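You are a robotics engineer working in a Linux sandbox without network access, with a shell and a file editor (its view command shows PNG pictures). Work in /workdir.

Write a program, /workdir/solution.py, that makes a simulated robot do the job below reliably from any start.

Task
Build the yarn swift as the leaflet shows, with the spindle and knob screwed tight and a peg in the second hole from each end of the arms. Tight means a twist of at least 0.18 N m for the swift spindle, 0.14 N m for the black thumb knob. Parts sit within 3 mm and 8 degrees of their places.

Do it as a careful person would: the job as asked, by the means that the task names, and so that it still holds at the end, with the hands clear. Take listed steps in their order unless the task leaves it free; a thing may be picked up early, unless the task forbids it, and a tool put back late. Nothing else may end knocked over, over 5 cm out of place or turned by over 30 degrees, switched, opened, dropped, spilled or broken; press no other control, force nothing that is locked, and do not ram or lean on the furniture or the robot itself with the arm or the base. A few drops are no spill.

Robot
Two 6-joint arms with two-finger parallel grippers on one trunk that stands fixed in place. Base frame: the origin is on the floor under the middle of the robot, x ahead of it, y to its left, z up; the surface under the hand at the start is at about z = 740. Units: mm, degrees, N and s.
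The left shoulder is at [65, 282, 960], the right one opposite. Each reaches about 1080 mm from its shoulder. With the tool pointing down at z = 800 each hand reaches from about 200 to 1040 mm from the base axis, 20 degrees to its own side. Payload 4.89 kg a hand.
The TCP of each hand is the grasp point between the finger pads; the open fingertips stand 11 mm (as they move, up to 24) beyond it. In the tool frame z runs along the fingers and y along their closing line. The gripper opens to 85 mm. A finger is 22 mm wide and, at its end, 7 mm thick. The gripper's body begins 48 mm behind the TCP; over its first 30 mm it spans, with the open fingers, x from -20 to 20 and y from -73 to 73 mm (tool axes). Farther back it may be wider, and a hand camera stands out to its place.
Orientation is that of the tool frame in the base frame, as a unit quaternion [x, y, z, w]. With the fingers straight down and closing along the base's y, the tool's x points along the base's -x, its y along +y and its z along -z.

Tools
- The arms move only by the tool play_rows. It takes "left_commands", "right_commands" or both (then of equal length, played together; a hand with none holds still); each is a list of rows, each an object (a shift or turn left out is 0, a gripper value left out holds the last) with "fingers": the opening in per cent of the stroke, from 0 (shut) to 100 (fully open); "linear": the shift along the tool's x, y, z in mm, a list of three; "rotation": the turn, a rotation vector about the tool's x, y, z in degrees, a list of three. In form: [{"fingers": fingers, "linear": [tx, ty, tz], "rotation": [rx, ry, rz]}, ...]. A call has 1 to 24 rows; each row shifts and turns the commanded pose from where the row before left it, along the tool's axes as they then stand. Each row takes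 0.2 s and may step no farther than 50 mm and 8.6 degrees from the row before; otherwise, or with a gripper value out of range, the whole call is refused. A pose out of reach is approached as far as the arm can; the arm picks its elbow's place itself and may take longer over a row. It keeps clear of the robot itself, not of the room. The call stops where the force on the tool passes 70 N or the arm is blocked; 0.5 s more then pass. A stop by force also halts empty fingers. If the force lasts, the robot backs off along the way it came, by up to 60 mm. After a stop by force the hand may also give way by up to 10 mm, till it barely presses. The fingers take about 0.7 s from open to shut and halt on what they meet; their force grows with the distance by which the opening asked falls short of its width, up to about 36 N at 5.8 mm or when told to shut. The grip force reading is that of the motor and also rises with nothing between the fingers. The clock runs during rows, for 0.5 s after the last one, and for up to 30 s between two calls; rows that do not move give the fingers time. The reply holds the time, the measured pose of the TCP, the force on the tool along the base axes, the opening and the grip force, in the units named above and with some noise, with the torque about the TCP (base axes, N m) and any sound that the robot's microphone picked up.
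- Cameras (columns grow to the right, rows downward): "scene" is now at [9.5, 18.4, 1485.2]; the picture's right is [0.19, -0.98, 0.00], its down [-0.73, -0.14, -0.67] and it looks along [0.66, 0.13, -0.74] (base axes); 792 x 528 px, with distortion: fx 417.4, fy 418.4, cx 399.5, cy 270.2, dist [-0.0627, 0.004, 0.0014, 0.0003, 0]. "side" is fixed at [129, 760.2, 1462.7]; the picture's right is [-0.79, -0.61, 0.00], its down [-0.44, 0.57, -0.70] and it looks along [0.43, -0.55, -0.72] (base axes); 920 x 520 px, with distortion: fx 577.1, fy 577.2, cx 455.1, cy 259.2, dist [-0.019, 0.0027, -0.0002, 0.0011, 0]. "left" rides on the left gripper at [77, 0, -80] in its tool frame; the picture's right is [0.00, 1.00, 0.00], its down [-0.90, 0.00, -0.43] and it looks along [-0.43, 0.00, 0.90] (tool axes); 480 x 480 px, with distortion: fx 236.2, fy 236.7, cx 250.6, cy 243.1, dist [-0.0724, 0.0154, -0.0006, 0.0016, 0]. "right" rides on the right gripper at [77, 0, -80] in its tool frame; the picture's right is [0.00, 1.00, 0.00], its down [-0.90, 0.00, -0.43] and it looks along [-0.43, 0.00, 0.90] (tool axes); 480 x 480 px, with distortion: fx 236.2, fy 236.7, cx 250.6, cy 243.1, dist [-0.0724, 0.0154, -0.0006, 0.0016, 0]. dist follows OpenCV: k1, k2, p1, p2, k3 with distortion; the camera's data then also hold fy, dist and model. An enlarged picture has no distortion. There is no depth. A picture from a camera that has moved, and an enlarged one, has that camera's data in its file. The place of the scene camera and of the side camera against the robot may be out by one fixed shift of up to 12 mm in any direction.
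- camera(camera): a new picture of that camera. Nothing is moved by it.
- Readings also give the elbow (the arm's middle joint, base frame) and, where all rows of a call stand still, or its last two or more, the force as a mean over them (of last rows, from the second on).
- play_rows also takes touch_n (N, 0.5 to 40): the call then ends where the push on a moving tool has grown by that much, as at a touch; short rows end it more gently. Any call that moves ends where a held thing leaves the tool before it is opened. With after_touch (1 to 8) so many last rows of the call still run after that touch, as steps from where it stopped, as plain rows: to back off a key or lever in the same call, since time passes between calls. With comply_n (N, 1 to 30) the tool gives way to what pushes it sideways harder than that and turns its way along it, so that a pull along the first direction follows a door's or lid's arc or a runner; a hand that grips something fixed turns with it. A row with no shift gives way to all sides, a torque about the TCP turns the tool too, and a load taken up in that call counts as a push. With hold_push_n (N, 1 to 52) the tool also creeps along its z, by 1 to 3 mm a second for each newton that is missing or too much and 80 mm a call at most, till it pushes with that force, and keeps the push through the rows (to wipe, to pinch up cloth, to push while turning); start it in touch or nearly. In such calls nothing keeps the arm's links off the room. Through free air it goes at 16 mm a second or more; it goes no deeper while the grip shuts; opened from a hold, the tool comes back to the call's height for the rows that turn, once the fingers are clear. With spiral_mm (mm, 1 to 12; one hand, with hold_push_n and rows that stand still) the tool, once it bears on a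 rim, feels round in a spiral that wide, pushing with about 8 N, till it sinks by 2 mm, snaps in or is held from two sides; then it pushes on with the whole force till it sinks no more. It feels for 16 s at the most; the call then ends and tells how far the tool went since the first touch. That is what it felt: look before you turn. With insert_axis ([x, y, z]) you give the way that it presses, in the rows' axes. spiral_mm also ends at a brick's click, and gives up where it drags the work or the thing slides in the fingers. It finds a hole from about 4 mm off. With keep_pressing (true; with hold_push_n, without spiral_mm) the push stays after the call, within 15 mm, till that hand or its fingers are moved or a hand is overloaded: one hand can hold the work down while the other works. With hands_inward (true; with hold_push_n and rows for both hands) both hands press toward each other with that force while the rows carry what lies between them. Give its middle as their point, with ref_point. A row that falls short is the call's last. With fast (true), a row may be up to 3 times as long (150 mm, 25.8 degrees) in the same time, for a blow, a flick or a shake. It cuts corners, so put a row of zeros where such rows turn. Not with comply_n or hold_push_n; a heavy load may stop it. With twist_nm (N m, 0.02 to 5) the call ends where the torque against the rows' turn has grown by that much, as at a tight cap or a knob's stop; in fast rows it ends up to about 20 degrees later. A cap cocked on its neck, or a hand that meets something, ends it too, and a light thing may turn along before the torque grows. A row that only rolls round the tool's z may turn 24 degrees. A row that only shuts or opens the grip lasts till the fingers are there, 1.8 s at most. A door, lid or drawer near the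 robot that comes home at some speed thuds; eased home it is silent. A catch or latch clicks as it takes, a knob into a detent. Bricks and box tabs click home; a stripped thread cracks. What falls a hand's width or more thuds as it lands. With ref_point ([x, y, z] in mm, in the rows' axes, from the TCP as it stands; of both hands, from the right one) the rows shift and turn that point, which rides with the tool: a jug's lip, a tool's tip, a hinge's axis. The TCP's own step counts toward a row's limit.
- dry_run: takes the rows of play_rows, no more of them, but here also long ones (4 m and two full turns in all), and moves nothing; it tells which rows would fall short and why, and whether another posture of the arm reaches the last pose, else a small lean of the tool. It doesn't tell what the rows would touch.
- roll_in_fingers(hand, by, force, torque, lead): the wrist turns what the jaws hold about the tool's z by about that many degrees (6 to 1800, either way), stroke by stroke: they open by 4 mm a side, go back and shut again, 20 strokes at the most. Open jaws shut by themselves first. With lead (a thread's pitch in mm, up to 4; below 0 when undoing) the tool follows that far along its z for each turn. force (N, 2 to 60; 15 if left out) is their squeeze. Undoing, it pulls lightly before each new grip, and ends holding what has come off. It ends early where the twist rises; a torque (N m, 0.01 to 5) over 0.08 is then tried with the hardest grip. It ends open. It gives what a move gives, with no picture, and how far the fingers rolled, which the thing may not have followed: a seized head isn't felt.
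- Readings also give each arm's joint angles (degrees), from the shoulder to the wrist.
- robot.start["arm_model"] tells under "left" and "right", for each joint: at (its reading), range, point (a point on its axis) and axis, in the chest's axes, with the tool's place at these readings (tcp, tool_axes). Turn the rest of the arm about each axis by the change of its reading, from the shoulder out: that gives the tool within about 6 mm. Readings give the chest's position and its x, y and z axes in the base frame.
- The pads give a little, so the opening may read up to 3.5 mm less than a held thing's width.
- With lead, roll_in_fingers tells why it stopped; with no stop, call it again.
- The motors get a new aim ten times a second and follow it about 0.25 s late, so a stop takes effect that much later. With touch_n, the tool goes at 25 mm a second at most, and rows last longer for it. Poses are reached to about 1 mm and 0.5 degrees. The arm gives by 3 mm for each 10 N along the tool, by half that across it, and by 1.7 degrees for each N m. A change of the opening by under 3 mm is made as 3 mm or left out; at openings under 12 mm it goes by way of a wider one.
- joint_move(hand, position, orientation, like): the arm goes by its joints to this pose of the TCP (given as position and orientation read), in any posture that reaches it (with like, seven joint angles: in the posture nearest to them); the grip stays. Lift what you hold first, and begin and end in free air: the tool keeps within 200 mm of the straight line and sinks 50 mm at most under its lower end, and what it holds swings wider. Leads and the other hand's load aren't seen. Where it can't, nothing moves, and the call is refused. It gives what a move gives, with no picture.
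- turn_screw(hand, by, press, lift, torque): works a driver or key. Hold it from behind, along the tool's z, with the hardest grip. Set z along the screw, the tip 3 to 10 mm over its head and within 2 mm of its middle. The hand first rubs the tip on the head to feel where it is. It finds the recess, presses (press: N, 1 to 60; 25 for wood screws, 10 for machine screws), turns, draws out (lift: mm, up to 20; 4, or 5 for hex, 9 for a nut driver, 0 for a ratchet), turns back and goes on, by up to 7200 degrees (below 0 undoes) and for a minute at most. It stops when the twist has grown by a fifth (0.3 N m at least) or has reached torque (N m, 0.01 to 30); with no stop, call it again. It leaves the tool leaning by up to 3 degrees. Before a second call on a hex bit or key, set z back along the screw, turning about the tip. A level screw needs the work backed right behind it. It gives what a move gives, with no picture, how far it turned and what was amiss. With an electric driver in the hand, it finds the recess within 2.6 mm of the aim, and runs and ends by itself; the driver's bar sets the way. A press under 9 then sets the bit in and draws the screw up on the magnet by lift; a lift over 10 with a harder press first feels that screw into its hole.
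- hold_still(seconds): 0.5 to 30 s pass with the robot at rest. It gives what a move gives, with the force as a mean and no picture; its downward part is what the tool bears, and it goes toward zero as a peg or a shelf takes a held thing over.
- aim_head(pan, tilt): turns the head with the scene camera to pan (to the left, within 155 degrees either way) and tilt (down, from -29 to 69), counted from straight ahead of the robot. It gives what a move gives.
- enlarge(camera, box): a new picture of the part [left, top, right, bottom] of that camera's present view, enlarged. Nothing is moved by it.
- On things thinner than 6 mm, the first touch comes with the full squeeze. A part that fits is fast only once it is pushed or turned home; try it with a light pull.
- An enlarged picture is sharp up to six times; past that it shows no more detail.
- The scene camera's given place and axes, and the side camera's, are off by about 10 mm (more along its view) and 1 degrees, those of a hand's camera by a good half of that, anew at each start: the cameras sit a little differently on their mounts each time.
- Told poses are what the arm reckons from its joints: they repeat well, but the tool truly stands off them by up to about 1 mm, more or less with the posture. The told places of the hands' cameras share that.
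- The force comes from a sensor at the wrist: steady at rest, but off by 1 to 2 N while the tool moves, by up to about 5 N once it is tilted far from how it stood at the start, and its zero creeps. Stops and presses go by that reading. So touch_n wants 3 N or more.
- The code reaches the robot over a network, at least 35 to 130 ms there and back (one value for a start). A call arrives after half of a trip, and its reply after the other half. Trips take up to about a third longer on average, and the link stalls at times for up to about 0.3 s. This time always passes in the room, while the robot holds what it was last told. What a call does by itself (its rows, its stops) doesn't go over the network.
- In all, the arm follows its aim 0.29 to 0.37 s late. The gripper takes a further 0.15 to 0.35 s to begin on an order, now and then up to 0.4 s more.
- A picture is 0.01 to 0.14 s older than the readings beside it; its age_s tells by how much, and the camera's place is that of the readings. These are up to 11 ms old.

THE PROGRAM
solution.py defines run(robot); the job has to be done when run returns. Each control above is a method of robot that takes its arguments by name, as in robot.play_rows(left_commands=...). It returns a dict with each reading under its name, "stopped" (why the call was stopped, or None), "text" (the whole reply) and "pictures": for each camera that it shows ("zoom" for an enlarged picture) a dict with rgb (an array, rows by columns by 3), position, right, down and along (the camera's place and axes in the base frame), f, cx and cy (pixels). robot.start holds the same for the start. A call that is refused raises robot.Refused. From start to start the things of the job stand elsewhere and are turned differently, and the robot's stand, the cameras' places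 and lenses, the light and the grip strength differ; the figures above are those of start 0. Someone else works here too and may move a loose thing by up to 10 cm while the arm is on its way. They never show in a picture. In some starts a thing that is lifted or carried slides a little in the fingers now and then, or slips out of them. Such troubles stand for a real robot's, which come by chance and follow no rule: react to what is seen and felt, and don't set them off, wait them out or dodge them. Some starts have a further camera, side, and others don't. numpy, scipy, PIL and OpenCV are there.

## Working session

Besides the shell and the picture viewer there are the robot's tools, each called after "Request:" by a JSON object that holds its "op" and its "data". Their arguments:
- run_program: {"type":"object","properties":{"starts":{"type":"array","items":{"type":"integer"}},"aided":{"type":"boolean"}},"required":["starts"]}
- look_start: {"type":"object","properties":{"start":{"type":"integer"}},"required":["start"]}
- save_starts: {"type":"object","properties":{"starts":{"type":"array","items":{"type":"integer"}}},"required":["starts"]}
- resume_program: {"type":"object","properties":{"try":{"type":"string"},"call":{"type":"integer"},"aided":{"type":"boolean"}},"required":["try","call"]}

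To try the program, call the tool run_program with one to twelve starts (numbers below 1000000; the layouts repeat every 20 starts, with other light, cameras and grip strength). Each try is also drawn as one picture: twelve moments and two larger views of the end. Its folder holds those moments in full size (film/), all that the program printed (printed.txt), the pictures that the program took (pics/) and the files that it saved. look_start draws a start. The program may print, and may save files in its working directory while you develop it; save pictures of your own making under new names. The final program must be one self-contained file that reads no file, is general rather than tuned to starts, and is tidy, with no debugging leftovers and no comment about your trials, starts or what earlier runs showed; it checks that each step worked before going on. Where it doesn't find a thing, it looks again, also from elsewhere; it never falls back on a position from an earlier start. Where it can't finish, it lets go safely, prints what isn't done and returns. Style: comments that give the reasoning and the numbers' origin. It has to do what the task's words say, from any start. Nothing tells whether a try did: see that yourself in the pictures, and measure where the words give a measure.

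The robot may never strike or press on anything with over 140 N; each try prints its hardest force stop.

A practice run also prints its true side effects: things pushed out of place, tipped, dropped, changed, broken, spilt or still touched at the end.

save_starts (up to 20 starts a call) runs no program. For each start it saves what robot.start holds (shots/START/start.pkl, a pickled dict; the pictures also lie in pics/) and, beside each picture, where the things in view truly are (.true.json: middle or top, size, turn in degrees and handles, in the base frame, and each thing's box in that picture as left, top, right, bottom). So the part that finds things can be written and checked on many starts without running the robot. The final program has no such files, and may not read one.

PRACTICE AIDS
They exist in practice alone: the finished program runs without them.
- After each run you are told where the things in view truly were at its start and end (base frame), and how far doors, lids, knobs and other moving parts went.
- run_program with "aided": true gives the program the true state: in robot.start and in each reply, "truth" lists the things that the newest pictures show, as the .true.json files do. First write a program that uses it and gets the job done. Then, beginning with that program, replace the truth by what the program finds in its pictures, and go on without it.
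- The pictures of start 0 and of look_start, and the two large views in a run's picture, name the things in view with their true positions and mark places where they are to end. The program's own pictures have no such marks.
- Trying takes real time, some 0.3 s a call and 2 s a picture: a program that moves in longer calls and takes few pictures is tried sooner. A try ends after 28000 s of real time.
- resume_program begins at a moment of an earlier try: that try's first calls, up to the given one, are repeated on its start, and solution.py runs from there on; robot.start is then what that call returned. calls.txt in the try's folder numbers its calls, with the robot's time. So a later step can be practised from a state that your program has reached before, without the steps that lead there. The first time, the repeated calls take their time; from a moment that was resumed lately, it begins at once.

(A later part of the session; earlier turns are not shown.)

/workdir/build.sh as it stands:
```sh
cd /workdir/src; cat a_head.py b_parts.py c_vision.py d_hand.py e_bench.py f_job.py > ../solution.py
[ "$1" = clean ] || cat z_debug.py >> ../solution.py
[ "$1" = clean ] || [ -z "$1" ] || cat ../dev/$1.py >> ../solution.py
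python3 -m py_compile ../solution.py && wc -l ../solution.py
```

```bash
cd /workdir; sed -n 1,340p src/e_bench.py
```

```text
# ------------------------------------------------------- finding and picking

BARS = (NOTCHED_FOOT, CROSS_FOOT, PALE_ARM, DARK_ARM)
SMALL = (SPINDLE, PEG, SPACER, RING, WASHER, KNOB)
BOARD = 6.0     # thickness of the parts boards
SOCKETED = 7.0  # height at which spindle and pegs stand in their sockets
GOOD = 0.33     # least quality of a true fit; clutter reaches about 0.25
FAINT = 0.27    # the same for the spindle, whose bright steel mirrors its surroundings
TRUE_BAR = 0.56  # a loose bar fits with 0.75, and with 0.5 on the other one of its colour
LIKELY = 0.27   # in a whole picture a true part has a merit of 0.3 to 0.8 ...
POSSIBLE = 0.15  # ... and less only in shadow or half hidden
CERTAIN = 0.55  # no other thing passes for it with so high a merit

# Width at the place gripped, and heights of the fingertips above the part's
# underside, the best first.  Flat parts are taken nearly to the ground, since
# they may slide; spindle and pegs so that their tops stay clear of the palm.
GRIPS = {NOTCHED_FOOT: (40, (4, 11)), CROSS_FOOT: (40, (4, 11)),
         PALE_ARM: (34, (2.5, 7, 10)), DARK_ARM: (34, (2.5, 7, 10)),
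         SPACER: (34, (6,)), RING: (42, (1.5,)), WASHER: (24, (1.5,)), KNOB: (30, (4,)),
         SPINDLE: (8, (50,)), PEG: (15.5, (46,))}
# A bar is held just beside its notch (half a notch 20.5, half a finger 11 and
# 4.5 to spare), which leaves its middle hole in plain view of the camera.
BESIDE_NOTCH = 36.0
# A lying part is taken at this pitch and stands after a quarter turn, at -38.
# Both keep the hand and its camera 25 mm or more over the table.
SLANT = 52.0

Sighting = namedtuple("Sighting", "merit part pose")
# room is what the hand has to spare on all sides; lift how far it starts back from its pose.
Grasp = namedtuple("Grasp", "hand tool width opening room lift")


def room_in(free, cell):
    """For each cell of a map, its distance from the nearest one that is not free."""
    free = cv2.morphologyEx(free.astype(np.uint8), cv2.MORPH_CLOSE, np.ones((3, 3)))
    free[[0, -1]] = free[:, [0, -1]] = 0
    return cv2.distanceTransform(free, cv2.DIST_L2, 5) * cell


class Bench:
    """Knows where the things on the table are, and fetches them."""

    CELL = 4.0
    GROUND = np.stack(np.meshgrid(np.arange(250, 1050, CELL), np.arange(-750, 650, CELL), [TABLE],
                                  indexing="ij"), axis=-1)[:, :, 0]

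    def __init__(self, robot):
        self.left, self.right = Hand(robot, "left"), Hand(robot, "right")
        self.loose = []    # the last sightings of the parts that are still to be fitted
        self.built = {}    # parts in the swift
        self.pegs = {}     # pegs in the swift, by hole
        self.sockets = []  # the sockets that have been emptied
        self.lost = {}     # the places over which parts left the fingers unplanned
        self.tried = []    # tool poses of the grasps that have failed since the last good one
        self.homes = {}    # where the parts were first taken from
        self.beds = {}     # the clear places chosen for round parts that have fallen over
        self.relief = np.full(self.GROUND.shape[:2], np.nan)  # 0 where table has been seen, BOARD where board
        self.working = None

    def hand_for(self, part):
        return self.right if part.round else self.left

    def other(self, hand):
        return self.left if hand is self.right else self.right

    def fixed(self):
        """What stays where it is, as (part, pose)."""
        return (list(self.built.items()) + [(PEG, pose) for pose in self.pegs.values()]
                + [(SOCKET, pose) for pose in self.sockets])

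    def things(self, merit=0.0):
        return self.fixed() + [(known.part, known.pose) for known in self.loose if known.merit > merit]

    def poses_of(self, *parts):
        return [known.pose for known in self.loose if known.part in parts]

    # ---- moving about

    def obstacles(self, but=None):
        return np.vstack([pose.points(part.body()) for part, pose in self.things() if pose is not but] + [[0, 0, 0]])

    def travel(self, hand, target):
        """Takes a hand to a pose; the other one first makes way, if it is near."""
        other = self.other(hand)
        if any(np.linalg.norm(backed(pose, back).p - backed(other.pose, other_back).p) < radius + other_radius
               for pose in between(hand.pose, target, 30.0)
               for back, radius in HAND_BALLS for other_back, other_radius in HAND_BALLS):
            self.park(other)
        self.cross(hand, target)

    def cross(self, hand, target):
        """Up, across and down, no higher than it takes to clear all by 12 mm."""
        points, boxes = self.obstacles(), hand.boxes()

        def clear(start, end):
            return all(clearance(pose, boxes, points) > 12 for pose in between(start, end, 15.0))

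        if not clear(hand.pose, target):
            for z in max(hand.pose.p[2], target.p[2]) + np.arange(0, 300, 10):
                start, end = (Pose(at_height(pose.p, z), pose.R) for pose in (hand.pose, target))
                if clear(start, end):
                    break
            for pose, low in ((start, hand.pose), (end, target)):
                if z > low.p[2] + 1:
                    hand.go(pose)
        hand.go(target)

    def hover(self, hand, target):
        """Travels to a pose for looking, drawn within reach and raised until it is clear."""
        points, boxes = self.obstacles(), hand.boxes()
        target = target.shifted(-hand.overreach(target))
        while clearance(target, boxes, points) < 14:
            target = target.shifted(Z * 5)
        self.travel(hand, target)

    def park(self, hand):
        """Out to its own side, above everything, and out of the other's way."""
        self.cross(hand, Pose(np.array([450.0, hand.outward * 480, TABLE + 270]), downward()))

    def post(self, *targets):
        """Stands the left camera beside the swift, where no peg hides those points from it."""
        def camera(angle):
            if targets:  # as close as the right hand allows: nearly 4 pixels to the mm
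                return at_height(targets[0], TABLE) + turn(Z * angle) @ [0, 330, 295]
            return self.built[NOTCHED_FOOT].p + turn(Z * angle) @ [0, 450, 330]

        def room(angle):
            gaps = [np.linalg.norm(target + unit(camera(angle) - target) * way - peg.points(Z * height))
                    for target in targets for way in range(80, 260, 10)
                    for peg in self.pegs.values() for height in (60, 80, 97)]
            return min(gaps + [24])

        angle = max((0, 8, -8, 16, -16, 24), key=room)
        # Pitched like this, its own fingers hide nothing up to the pegs' tops.
        axes = downward(angle - 90, -45)
        tool = Pose(camera(angle) - axes @ self.left.eye.p, axes)
        if np.linalg.norm(tool.p - self.left.pose.p) > 10:
            self.left.open()
            self.travel(self.left, tool)

    def use(self, hand):
        """Moves the other hand aside.  The left one waits where it sees the swift from the side."""
        if hand is not self.working:
            self.park(self.other(hand))
            if hand is self.right and NOTCHED_FOOT in self.built:
                self.post()
            self.working = hand

    # ---- finding

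    def survey(self, hand, place, parts):
        """Looks down from `place` and notes where those parts lie."""
        self.use(hand)
        hand.open()
        self.hover(hand, Pose(np.array(place, float), downward()))
        view, seen = hand.view(), {}
        for surface, height in (("table", 0), ("board", BOARD)):
            self.relief[look_up(view.mask(surface), view.project(self.GROUND + Z * height)) > 0.5] = height
        for part, pose in self.fixed():
            view.blank(part, pose)
        for part in parts:
            if part in self.built:
                continue
            level = TABLE + (SOCKETED if part.tall else BOARD / 2) + part.height / 2
            spread = (4, 4, 0, 0, 0, 0) if part.tall else (4, 4, 4, 15, 15, 0) if part.round else (8, 6, 6, 0, 3, 3)
            seen[part] = self.sift(part, spot(part, view, level, spread, count=8 if part in (PEG, KNOB) else 4))
            self.merge(part, [Sighting(merit, part, pose) for merit, pose in seen[part] if merit > LIKELY], view)
        return view, seen

    def merge(self, part, new, view):
        """Keeps the best of a part's old and new sightings; one that this picture should show and does not, fades."""
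        old = [known for known in self.loose if known.part is part]

        def same(one, others):
            return [other for other in others if np.linalg.norm(other.pose.p - one.pose.p) < 25]

        merged = [one._replace(merit=max(other.merit for other in same(one, old + [one]))) for one in new]
        merged += [one._replace(merit=one.merit / (1 + view.shows(one.pose.points(part.body()))))
                   for one in old if not same(one, new)]
        merged.sort(key=lambda one: -one.merit)
        self.loose = ([known for known in self.loose if known.part is not part]
                      + [one for one in merged[:4 - len(self.pegs) if part is PEG else 1] if one.merit > POSSIBLE])

    def sift(self, part, sightings):
        """Drops faint sightings, and those of a knob that are really of a black socket."""
        sockets = self.sockets + self.poses_of(PEG, SPINDLE) if part is KNOB else []
        return [(merit, pose) for merit, pose in sightings if merit > POSSIBLE
                and all(np.linalg.norm((middle(part, pose).p - socket.p)[:2]) > 21 for socket in sockets)]

    def spot_fallen(self, part, view):
        """Sightings of a part on its side, or on top of something else."""
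        for other, pose in self.things(CERTAIN):
            if other is not part:
                view.blank(other, pose)
        if part.round:
            spread = (4, 4, 8, 6, 14, 0) if part.tall else (4, 4, 4, 15, 15, 0)
            found = spot(part, view, TABLE + (BOARD + part.width) / 2, spread, lying=True, count=8)
        else:
            found = [(merit, pose.shifted(Z * (part.width - part.height) / 2)) for merit, pose
                     in spot(part.rolled(90)[0], view, TABLE + (BOARD + part.width) / 2, (14, 8, 8, 0, 8, 4))]
        if not part.tall:
            spread = (4, 4, 14, 25, 25, 0) if part.round else (14, 8, 20, 10, 14, 4)
            for level in (25, 55, 85):
                found += spot(part, view, TABLE + level + part.height / 2, spread, count=2)
        return self.sift(part, found)

    def lookouts(self, part):
        """Hands and places to look from: where it fell, over the swift and the parts last seen, then all over.

        The camera sees from 20 degrees behind the vertical to 37 ahead, so the
        hand stands short of the farthest part.
        """
        own = self.hand_for(part)
        if part in self.lost:
            yield own, at_height(self.lost[part], TABLE + 330)
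            if self.built:  # with the camera right over it, all four corners between the feet show
                yield own, at_height(self.built[NOTCHED_FOOT].p, TABLE + 260) + X * own.eye.p[0]
        known = np.array([pose.p for pose in self.poses_of(*(SMALL if part.round else BARS))])
        if len(known):
            far, centre = known[:, 0].max(), (known.min(0) + known.max(0)) / 2
            if part.round:
                yield own, (min(far - 105, centre[0] + 40), centre[1], TABLE + 330)
            else:
                yield own, (centre[0], centre[1], TABLE + 400)
        for hand in (own, self.other(own)):
            for x, y, z in ((600, 250, 440), (480, -150, 340), (720, -150, 340), (720, 100, 340),
                            (480, 100, 340), (480, 420, 340), (720, 400, 340)):
                yield hand, (x, hand.outward * y, TABLE + z)

    def arm_points(self):
        """Points on the arms of the swift, which overhang the table."""
        return np.vstack([self.built[arm].points(arm.body()) for arm in (PALE_ARM, DARK_ARM) if arm in self.built]
                         + [[0, 0, 0]])

    def stereo(self, hand, part, guess):
        """Two pictures of a part from about 130 mm apart, and from a side where the arms do not hide it."""
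        yaw, centre = 0.0 if part.round else wrap(guess.yaw, 180), middle(part, guess).p
        above = centre + Z * (part.height / 2 + 150 if part.tall and guess.tilt < 45 else 210)
        ways = [(yaw, 47, 65)]  # a direction, and how far back and to each side the camera stands
        if part.round and part not in self.built:
            ways += [(angle, 75, 55) for angle in sorted(range(-165, 181, 15), key=abs)]
        arms = cKDTree(self.arm_points())

        def eyes(angle, back, side):
            return above + np.array([[-back, side, 0], [-back, -side, 0]]) @ turn(Z * angle).T

        def merit(way):
            # A long part's edges tell its distance only if they run across the line between the two places.
            across = np.linalg.norm(np.cross(guess.axis, turn(Z * way[0]) @ Y)) * part.tall
            gap = min(arms.query(np.linspace(centre, eye, 30))[0].min() for eye in eyes(*way))
            return min(gap, 30) + 10 * min(across, 0.7)

        way, views = max(ways, key=merit), []
        axes = downward(np.clip(way[0], -110, 110))
        for place in sorted(eyes(*way) - axes @ hand.eye.p, key=lambda p: np.linalg.norm(p - hand.pose.p)):
            self.hover(hand, Pose(place, axes))
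            views.append(hand.view_of(part, guess))
        return views

    def inspect(self, hand, part, guess, fallen=False):
        """The pose of a loose part from close by, or None if it is not there."""
        measure = measure_tall if part.tall else measure_disc if part.round else measure_bar
        pose, quality = measure(part, self.stereo(hand, part, guess), guess, fallen)
        if quality < (FAINT if part is SPINDLE else GOOD if part.round else TRUE_BAR):
            return None
        # The way it must be resting tells its height better than the pictures do.
        height = pose.p[2] - TABLE
        # A narrow bar's roll is judged less well than its slope.
        slope = np.degrees(abs(pose.R[2, 0]))
        flat = pose.tilt < (2 if part.tall else 8) if part.round else slope < 1.8 and pose.tilt < 4.8
        if flat and height < SOCKETED + 3:
            rest = 0 if height < BOARD / 2 else SOCKETED if part.tall else BOARD
            return upright(at_height(pose.points(Z * part.height), TABLE + rest), pose.yaw)
        return pose

    def note_loose(self, part, pose):
        """Records a part that has been seen from close by, in place of what was taken to be there."""
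        body = cKDTree(pose.points(part.body())[:, :2])

        def is_replaced(known):
            near = body.query(middle(known.part, known.pose).p[:2])[0] < 14
            return (near or part is not PEG) if known.part is part else (near and known.merit < CERTAIN)

        self.loose = [Sighting(0.7, part, pose)] + [known for known in self.loose if not is_replaced(known)]

    def find(self, part):
        """Looks for a part from one place after another, the likeliest sightings first."""
        empty = []
        for number, (hand, place) in enumerate(self.lookouts(part)):
            fallen = part in self.lost or number >= 2
            view, seen = self.survey(hand, place, SMALL if part.round else BARS)
            sightings = [(merit, pose) for merit, pose in seen[part] if merit > (POSSIBLE if fallen else LIKELY)]
            if part is PEG:  # those nearest the swift first, while there is room beside it
                sightings = [(merit + (2 + pose.p[1] / 300) * (merit > 0.45), pose) for merit, pose in sightings]
            if fallen:
                sightings += self.spot_fallen(part, view)
            tries = 0
            for _, guess in sorted(sightings, key=lambda pair: -pair[0]):
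                centre = middle(part, guess).p
                if tries == 3 or any(np.linalg.norm(centre - p) < 12 for p in empty):
                    continue
                pose = self.inspect(hand, part, guess, fallen)
                if pose:
                    self.note_loose(part, pose)
                    return pose
                empty.append(centre)
                tries += 1
        raise GiveUp(f"the {part.name} is nowhere to be seen")

    def calibrate(self, hand, foot, doubt):
        """Finds the camera's mounting error from six views of the foot's hole.

        Turning the hand separates a shift of the camera from the hole's place;
        pitching it and changing the distance separate a turn from a shift.
        """
        notch = Z * NOTCHED_FOOT.height / 2
        self.use(hand)
        hand.open()
        self.hover(hand, Pose(foot.points(notch) + [50, 0, 230], downward()))
        foot, quality = fit(NOTCHED_FOOT, [hand.view()], foot, (30, 30, 0, 0, 0, 6), effort=6000)
        if quality < GOOD:
            raise Trouble("the notched foot is not where it was")
        hole, height, views, marks = foot.points(notch), foot.points(notch)[2], [], []
        for yaw, pitch, offset in ((0, 0, (50, 0, 230)), (0, 20, (100, 70, 150)), (0, -20, (-40, -70, 150)),
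                                   (-50, 0, (40, 0, 140)), (55, 0, (10, 0, 140)), (110, 0, (60, 0, 140))):
            yaw *= -hand.outward
            self.hover(hand, Pose(hole + turn(Z * yaw) @ offset, downward(yaw, pitch)))
            view = hand.view(hole, 90)
            mark, _ = fit(FOOT_HOLE, [view], upright(hole), (24, 24, 0, 0, 0, 0), effort=5000)
            mark, quality = fit(FOOT_HOLE, [view], mark, (2, 2, 12, 0, 0, 0), Pose(mark.p, view.camera.R), effort=300)
            if quality < 0.55:
                raise Trouble("the foot's hole was not seen")
            views.append(view)
            marks.append(np.array(view.project(mark.p)))
            hand.mount, hole, misses = solve_mount(views, marks, height, doubt)
        # A foot that lay still leaves 0.1 to 0.6 mm.
        if misses.max() > 1.2:
            hand.mount = np.zeros(6)
```

```bash
cd /workdir; sed -n 340,670p src/e_bench.py
```

```text
            hand.mount = np.zeros(6)
            raise Trouble("the foot moved while the camera was calibrated")
        return upright(at_height(hole, height) - notch, foot.yaw)

    # ---- picking

    def standing_grasps(self, part, pose, lean=0.0, stations=(BESIDE_NOTCH,)):
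        """Ways to take a bar, or a round part that stands, as (cost, pose of the fingertips, width, margin).

        lean is the least angle by which the fingers are to point away from the
        camera, which adds to the hand's reach; stations are places along a bar.
        """
        width, levels = GRIPS[part]
        if part.round:
            pitches = (-lean, -lean - 10) if part.tall else (0, 10, -10, 20, -20)
            ways = [(abs(pitch + lean) / 6 + abs(aside) / 2, aside, yaw, pitch) for yaw in range(-180, 180, 10)
                    for pitch in pitches for aside in ((0,) if part.tall else (0, 4, -4))]
            margins = (9,) if part.tall else (8, 5)
        else:
            double, frame = part.rolled(pose.roll)
            pose, width, levels = pose @ frame, double.width, np.add(levels, double.height - part.height)
            ways = [(abs(pitch) / 5 + rank, station, yaw, pitch) for rank, station in enumerate(stations)
                    for yaw in (0, 180) for pitch in (0, -8, -16)]
            margins = (6, 4, 2.5)
        for cost, aside, yaw, pitch in ways:
            for level in levels:
                # Pitched fingers dip one corner, so they are held that much higher.
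                place = turn(Z * yaw) @ [aside, 0, level + 11 * np.sin(np.radians(abs(pitch)))]
                tips = pose @ Pose(place, downward(yaw, pitch))
                corners = tips.points([[x, y * (width / 2 + 12), 0] for x in (-11, 11) for y in (-1, 1)])
                if corners[:, 2].min() > TABLE + 0.7:
                    for margin in margins:
                        yield cost + (level - levels[0]) / 3 + (margins[0] - margin) / 3, tips, width, margin

    def fallen_grasps(self, part, pose, slanted):
        """Ways to take a round part however it lies: slanted, or else from above."""
        floor = max(pose.points(part.body())[:, 2].min(), TABLE)
        # Along a spindle or peg, the first stretch leaves its lower end in view.
        stations = (60, 55, 72, 84) + (() if slanted else (97,)) if part.tall else (part.height / 2,)
        stations += (30,) * (part is PEG and not slanted)
        if abs(pose.tilt - 90) > 75:
            ways = [(0, yaw) for yaw in range(-120, 121, 15)]
        else:  # taken askew, a long part turns into line as the fingers shut
            ways = [(abs(skew) / 8, heading(pose.axis) + skew + back) for back in ((0,) if slanted else (0, 180))
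                    for skew in ((0, 20, -20) if part.tall and not slanted else (0,))]
        for rank, station in enumerate(stations):
            for cost, yaw in ways:
                for pitch in (SLANT,) if slanted else (0, 15, -15, 30, -30, 45):
                    tips = backed(Pose(pose.points(Z * station), downward(yaw, pitch)), -1.5 if slanted else -11)
                    tips = tips.shifted(Z * max(floor + 1.2 + 11 * np.sin(np.radians(abs(pitch))) - tips.p[2], 0))
                    for margin in (9,) if cost else (8, 4):
                        yield cost + rank + abs(pitch) / 15 + abs(8 - margin) / 3, tips, GRIPS[part][0], margin

    def patch(self, cells):
        """The points of those cells of the map; specks under 60 mm wide are shadows or parts, and left out."""
        core = room_in(cells, self.CELL) > 30
        return self.GROUND[cells & (room_in(~core, self.CELL) < 42)]

    def plan_grasp(self, hand, part, pose, grasps):
        """The plainest of those grasps that is in reach and leaves room round the hand; else None."""
        def near(points, least, most):
            distance = np.linalg.norm((points - pose.p)[:, :2], axis=1)
            return np.vstack([points[(distance >= least) & (distance < most)], [0, 0, 0]])

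        body = pose.points(part.body())
        # A rod that passes through the part is no obstacle.
        points = near(self.obstacles(but=pose), 8 * (part.round and pose.tilt < 45), 350)
        on_table = part.round and body[:, 2].min() < TABLE + BOARD / 2
        edge = near(self.patch(self.relief == BOARD) + Z * BOARD, 0, 150 * on_table)
        enough, options = 8.0 if part.round else 3.0, []
        for cost, tips, width, margin in grasps:
            tool, opening = backed(tips, reach(width)), width + 2 * margin
            # The hand starts with its fingertips 16 mm over the part.
            lift = (body[:, 2].max() + 16 - tips.p[2]) / -tool.axis[2]
            excess = max(np.linalg.norm(hand.overreach(backed(tool, back))) for back in (0, lift))
            if abs(yaw_of(tool)) <= 125 and excess < 12:
                room = min(clearance(tool, hand_boxes(opening), points), enough)
                off_board = min(clearance(tool, hand_boxes(opening)[:2], edge), 5)
                cost += sum(4 for other in self.tried if np.abs(other.p - tool.p).max() < 6
                            and np.abs(other.R - tool.R).max() < 0.2)
                options.append((1.5 * (room + off_board) - cost - abs(yaw_of(tool)) / 60 - excess / 3,
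                                Grasp(hand, tool, width, opening, room, lift)))
        for _, grasp in sorted(options, key=lambda option: -option[0]):
            # The boxes are 2 mm larger than the hand.  The ways down and up have to be clear too.
            if grasp.room > -2 and all(
                    clearance(backed(grasp.tool, back).shifted(Z * up), hand_boxes(grasp.opening), points) > -2
                    for up in range(0, 180, 15) for back in (0, grasp.lift)):
                return grasp
        return None

    def pick(self, part, pose, grasp):
        if grasp is None:
            raise Trouble(f"the {part.name} lies so that it cannot be taken")
        hand, standing = grasp.hand, pose.tilt < 45
        self.use(hand)
        self.tried.append(grasp.tool)
        hand.open(grasp.opening)
        self.travel(hand, backed(grasp.tool, grasp.lift))
        # It looks once more, in case the part has been moved meanwhile.
        view, shape = hand.view_of(part, pose), part if standing else part.bare
        seen, quality = fit(shape, [view], pose, (5, 5, 0, 0, 0, 0 if part.round and standing else 2),
                            upright(middle(part, pose).p), effort=1000)
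        # Moved along its length, a bar still matches with its sides.
        slid = not part.round and fit(part, [view], seen, (105, 1.5, 0, 0, 0, 0))[1] > quality + 0.08
        if slid or quality < (FAINT if part is SPINDLE else GOOD):
            raise Trouble(f"the {part.name} is no longer where it was seen")
        tool = seen @ pose.inverse() @ grasp.tool
        hand.settle(backed(tool, grasp.lift))
        if hand.go(backed(tool, 7), 5.0, touch_n=6) or hand.go(tool, 1.5, touch_n=6):
            # A stop just short is at the board, on which the part then rests as well.
            if np.linalg.norm(hand.pose.p - tool.p) > (4 if standing else 7):
                hand.go(backed(tool, grasp.lift))
                raise Trouble(f"the fingers met something beside the {part.name}")
        hand.shut()
        if abs(hand.width - grasp.width) > 3:
            hand.open(grasp.opening)
            hand.go(backed(tool, grasp.lift))
            raise Trouble(f"the fingers missed the {part.name}")
        hand.take(part, seen)
        self.tried = []
        self.homes.setdefault(part, seen)
        self.loose = [known for known in self.loose if known.pose is not pose]
        if part.tall and standing and abs(pose.p[2] - TABLE - SOCKETED) < 0.1:
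            self.sockets.append(upright(at_height(pose.p, TABLE + BOARD)))
        else:
            self.lost.pop(part, None)
        # A spindle or peg can slide 60 mm and still be held; even then it has to be out of its socket.
        if standing and part.tall:
            hand.go(hand.pose.shifted(seen.axis * 85), 10.0)
            hand.measure_slide()
        else:
            hand.go(hand.pose.shifted(Z * (40 if standing else 85)), 10.0)

    def let_go(self, hand):
        """Opens the fingers and draws them off the part."""
        part = hand.part
        top = hand.load.points(part.body())[:, 2].max()
        hand.open(max(part.width * part.round, hand.width) + 14)
        hand.go(hand.pose.shifted(Z * max(20, top + 42 - hand.pose.p[2])), 20.0)

    def set_down(self, hand, goal, yaw):
        """Sets the held part on the ground at `goal`, and lets go."""
        tool = hand.holding_pose(goal, yaw)
        self.travel(hand, tool.shifted(Z * 30))
        if not hand.go(tool.shifted(Z * 9), 5.0, touch_n=5):
            hand.go(tool.shifted(-Z * 4), 1.0, touch_n=4)
        self.let_go(hand)

    def clear_place(self, hand):
        """A flat, bare place in reach of that hand, with nothing tall where the slanted right hand goes."""
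        wish = self.built[NOTCHED_FOOT].p + ([-30, -330, 0] if hand is self.right else [-150, -250, 0])
        view, _ = self.survey(self.right, at_height(wish, TABLE + 330), SMALL)
        tall = self.obstacles()
        tall = tall[tall[:, 2] > TABLE + 35][::8]
        options = []
        for surface, ground in (("table", self.GROUND), ("board", self.GROUND + Z * BOARD)):
            room = room_in(look_up(view.mask(surface), view.project(ground)) > 0.5, self.CELL)
            for place, space in zip(ground[room > 25], room[room > 25]):
                way = tall - place
                blocked = ((np.abs(way[:, 0]) < 90) & (way[:, 1] > -260) & (way[:, 1] < 90)).any()
                blocked |= np.linalg.norm(place - hand.base) > 850
                options.append((min(space, 70) - 0.08 * np.linalg.norm(place - wish) - 100 * blocked, place))
        if not options:
            raise Trouble("there is no room to lay a part down")
        return max(options, key=lambda option: option[0])[1]

    def end_grasp(self, hand, bar, direction, station, spin=0.0):
        """A grasp of the feet or the arms, by that one of the four ends which points nearest to `direction`."""
        end = min((self.built[bar] @ upright((0, 0, 0), quarter) for quarter in (0, 90, 180, 270)),
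                  key=lambda pose: abs(wrap(pose.yaw - direction)))
        tool = backed(Pose(end.points([station, 0, 5]), downward(end.yaw + spin)), reach(bar.width))
        return Grasp(hand, tool, bar.width, bar.width + 16, None, 45)

    def take_hold(self, grasp):
        """Grips the swift; tells whether the fingers got round it."""
        hand = grasp.hand
        hand.open(grasp.opening)
        self.cross(hand, backed(grasp.tool, grasp.lift))
        if hand.go(grasp.tool, 4.0, touch_n=5):
            return False
        hand.shut()
        return abs(hand.width - grasp.width) < 3

    def move_swift(self, grasp, parts, angle=0.0, shift=0 * Z):
        """Takes hold of the swift and slowly turns or slides those parts of it."""
        hand, centre = grasp.hand, self.built[NOTCHED_FOOT].p
        self.park(self.other(hand))
        self.working = hand
        if self.take_hold(grasp):
            hand.play(hand.swing(centre, angle, shift, step=2.0))
            for part in parts:
                self.built[part] = self.built[part].shifted(shift) @ upright((0, 0, 0), angle)
            self.pegs = {hole: upright(centre + shift, angle) @ pose.shifted(-centre)
                         for hole, pose in self.pegs.items()}
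        hand.open(grasp.opening)
        hand.go(hand.pose.shifted(Z * 50))

    def make_room(self, part, pose):
        """Slides the swift away from a part that has rolled against it; tells whether that was possible."""
        body = pose.points(part.body())
        body = body[body[:, 2] < TABLE + 12]
        if not self.built or not len(body):
            return False
        swift = np.vstack([known.points(other.body()) for other, known in self.built.items()])
        feet, fallen = swift[swift[:, 2] < TABLE + 1], cKDTree(body[:, :2])
        others = cKDTree(np.vstack([known.points(other.body()) for _, other, known in self.loose if known is not pose]
                                   + [self.patch(self.relief != 0)]))

        def gap(shift):
            return min(fallen.query((feet + shift)[:, :2])[0].min(), 85)

        shifts = []
        for way in turn(Z * np.arange(0, 360, 10)[:, None]) @ X:
            for length in range(20, 130, 10):
                if others.query(swift + way * length)[0].min() < 10 or gap(way * length) < gap(0) + 0.35 * length:
                    break
                shifts.append(way * length)
        bar = [bar for bar in BARS if bar in self.built][-1]
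        grasps = [self.plan_grasp(hand, bar, self.built[bar], self.standing_grasps(
            bar, self.built[bar], stations=(55, -75, -100))) for hand in (self.left, self.right)]
        grasps = [grasp for grasp in grasps if grasp and grasp.room > 2]
        if not shifts or not grasps:
            return False
        # Farther than 820 from its base, the right hand would have to lean to the last hole.
        far = self.built[bar].p - self.right.base
        shift = max(shifts, key=lambda shift: gap(shift) - 0.05 * np.linalg.norm(shift)
                    - 0.4 * max(np.linalg.norm((far + shift)[:2]) - 820, 0))
        self.move_swift(grasps[0], list(self.built), shift=shift)
        return True

    def turn_over(self):
        """Rolls the bar in the left hand right way up, by passing it to the right hand and back.

        The hands meet at right angles round the bar, so each pass makes a quarter
        turn.  If the first is enough, they meet side by side for the second.
        """
        part = self.left.part
        for giver, taker in ((self.left, self.right), (self.right, self.left)):
            grip = middle(part, giver.held).inverse()
            roll = (Pose(0 * Z, downward()) @ giver.held).roll
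            step, end = int(np.clip(roll, -90, 90)), np.sign(grip.p[0])
            bar = upright((480, 0, TABLE + 220), 90 * end * giver.outward)
            self.cross(giver, Pose(bar.p, bar.R @ turn(X * (roll - step / 2))) @ grip)
            # The taker leans toward its own end of the bar, which keeps the wrists apart.
            double = part.rolled(roll - step)[0]
            tips = Pose(np.array([-end * BESIDE_NOTCH, 0, -2]), downward(90 - 90 * end, -20))
            tool = backed(Pose(bar.p, bar.R @ turn(X * step / 2)) @ tips, reach(double.width))
            taker.open(double.width + 30)
            self.cross(taker, backed(tool, 60).shifted(Y * taker.outward * 160))
            taker.go(backed(tool, 60), 25.0)
            if not taker.go(tool, 5.0, touch_n=6):
                taker.shut()
            if abs(taker.width - double.width) > 4:
                taker.open(double.width + 30)
                taker.go(backed(tool, 70))
                raise Trouble(f"the {part.name} could not be handed over")
            taker.take(part, giver.load)
            giver.open(giver.width + 20)
            giver.go(backed(giver.pose, 60), 15.0)
            giver.go(giver.pose.shifted(Y * giver.outward * 200))
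            self.working, taker.origin = taker, (self.homes[part], wrap(self.homes[part].yaw, 180))
        self.park(self.right)

    def lay_out(self, hand):
        """Sets a part that has been rescued down again, as near to upright as this grip allows."""
        part, place = hand.part, self.beds.get(hand.part)
        if not part.round:
            home = self.homes[part]
            if hand.load.roll and abs(hand.held.inverse().p[0]) < BESIDE_NOTCH + 15:
                self.turn_over()
            roll = (Pose(0 * Z, downward()) @ hand.held).roll
            self.set_down(hand, home @ part.rolled(roll)[1].inverse(), wrap(home.yaw, 180))
        else:
            pitch = heading([-hand.held.axis[2], hand.held.axis[0]])  # of the hand, if the part stood
            if SLANT - 95 < pitch < SLANT and not part.tall:
                self.set_down(hand, upright(place), 0.0 if abs(pitch) < 25 else -90 * np.sign(pitch))
            else:
                self.set_down(hand, on_side(part, place + Z * part.width / 2, -90), 90 * np.sign(pitch))
        self.lost[part] = hand.pose.p

    def fetch(self, part, lean):
        """Takes up a part so that it can be held upright.

        A round one that has fallen over is laid in a clear place with its top to
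        the right, taken there at a slant and given a quarter turn.  One that is
        on its head takes two such turns.  What has rolled out of the right hand's
        reach is brought to the clear place by the left one.  A bar that lies badly
        goes back to its board first.
        """
        own = self.hand_for(part)
        for _ in range(8):
            pose = self.find(part)
            bedded = part in self.beds and np.linalg.norm(middle(part, pose).p - self.beds[part]) < 70
            ready = bedded and pose.axis[1] < -0.85
            final, rescues = None, []
            if pose.tilt < 40:
                final = self.plan_grasp(own, part, pose, self.standing_grasps(part, pose, lean))
            elif ready and part.tall:
                final = self.plan_grasp(own, part, pose, self.fallen_grasps(part, pose, True))
            if final and (final.room > 2 or part not in self.lost) and not self.is_covered(part, pose):
                return self.pick(part, pose, final)
            if not part.round:
                rescues = [self.plan_grasp(own, part, pose,
                                           self.standing_grasps(part, pose, stations=(BESIDE_NOTCH, 70, 100)))]
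            elif pose.tilt > 40 or not part.tall:
                # Up to 820 mm from its base, the right hand has reach to spare in any posture.
                hands = sorted((self.right, self.left), key=lambda hand: max(np.hypot(*(pose.p - hand.base)[:2]), 820))
                rescues = [self.plan_grasp(hand, part, pose, self.fallen_grasps(part, pose, ready or pose.tilt > 135))
                           for hand in hands]
            grasp = max(filter(None, [final] + rescues), key=lambda grasp: min(grasp.room, 2), default=None)
            if (not grasp or grasp.room < 2 or self.is_covered(part, pose)) and self.make_room(part, pose):
                continue
            if grasp is final:
                return self.pick(part, pose, final)
            if part.round and not bedded:
                self.beds[part] = self.clear_place(grasp.hand)
                self.note_loose(part, pose)
            self.pick(part, pose, grasp)
            self.lay_out(grasp.hand)
        raise Trouble(f"the {part.name} cannot be stood up")

    def is_covered(self, part, pose):
        """Whether a part would strike the swift's arms from below if it were lifted."""
        body, arms = pose.points(part.body()), self.arm_points()
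        below = body[body[:, 2] < arms[0, 2] - 5]
        return len(below) > 0 and cKDTree(arms[:, :2]).query(below[:, :2])[0].min() < 6
```

```bash
cd /workdir; sh build.sh clean; awk 'length>120{print FILENAME": "FNR}' solution.py
```

```text
2189 ../solution.py
```

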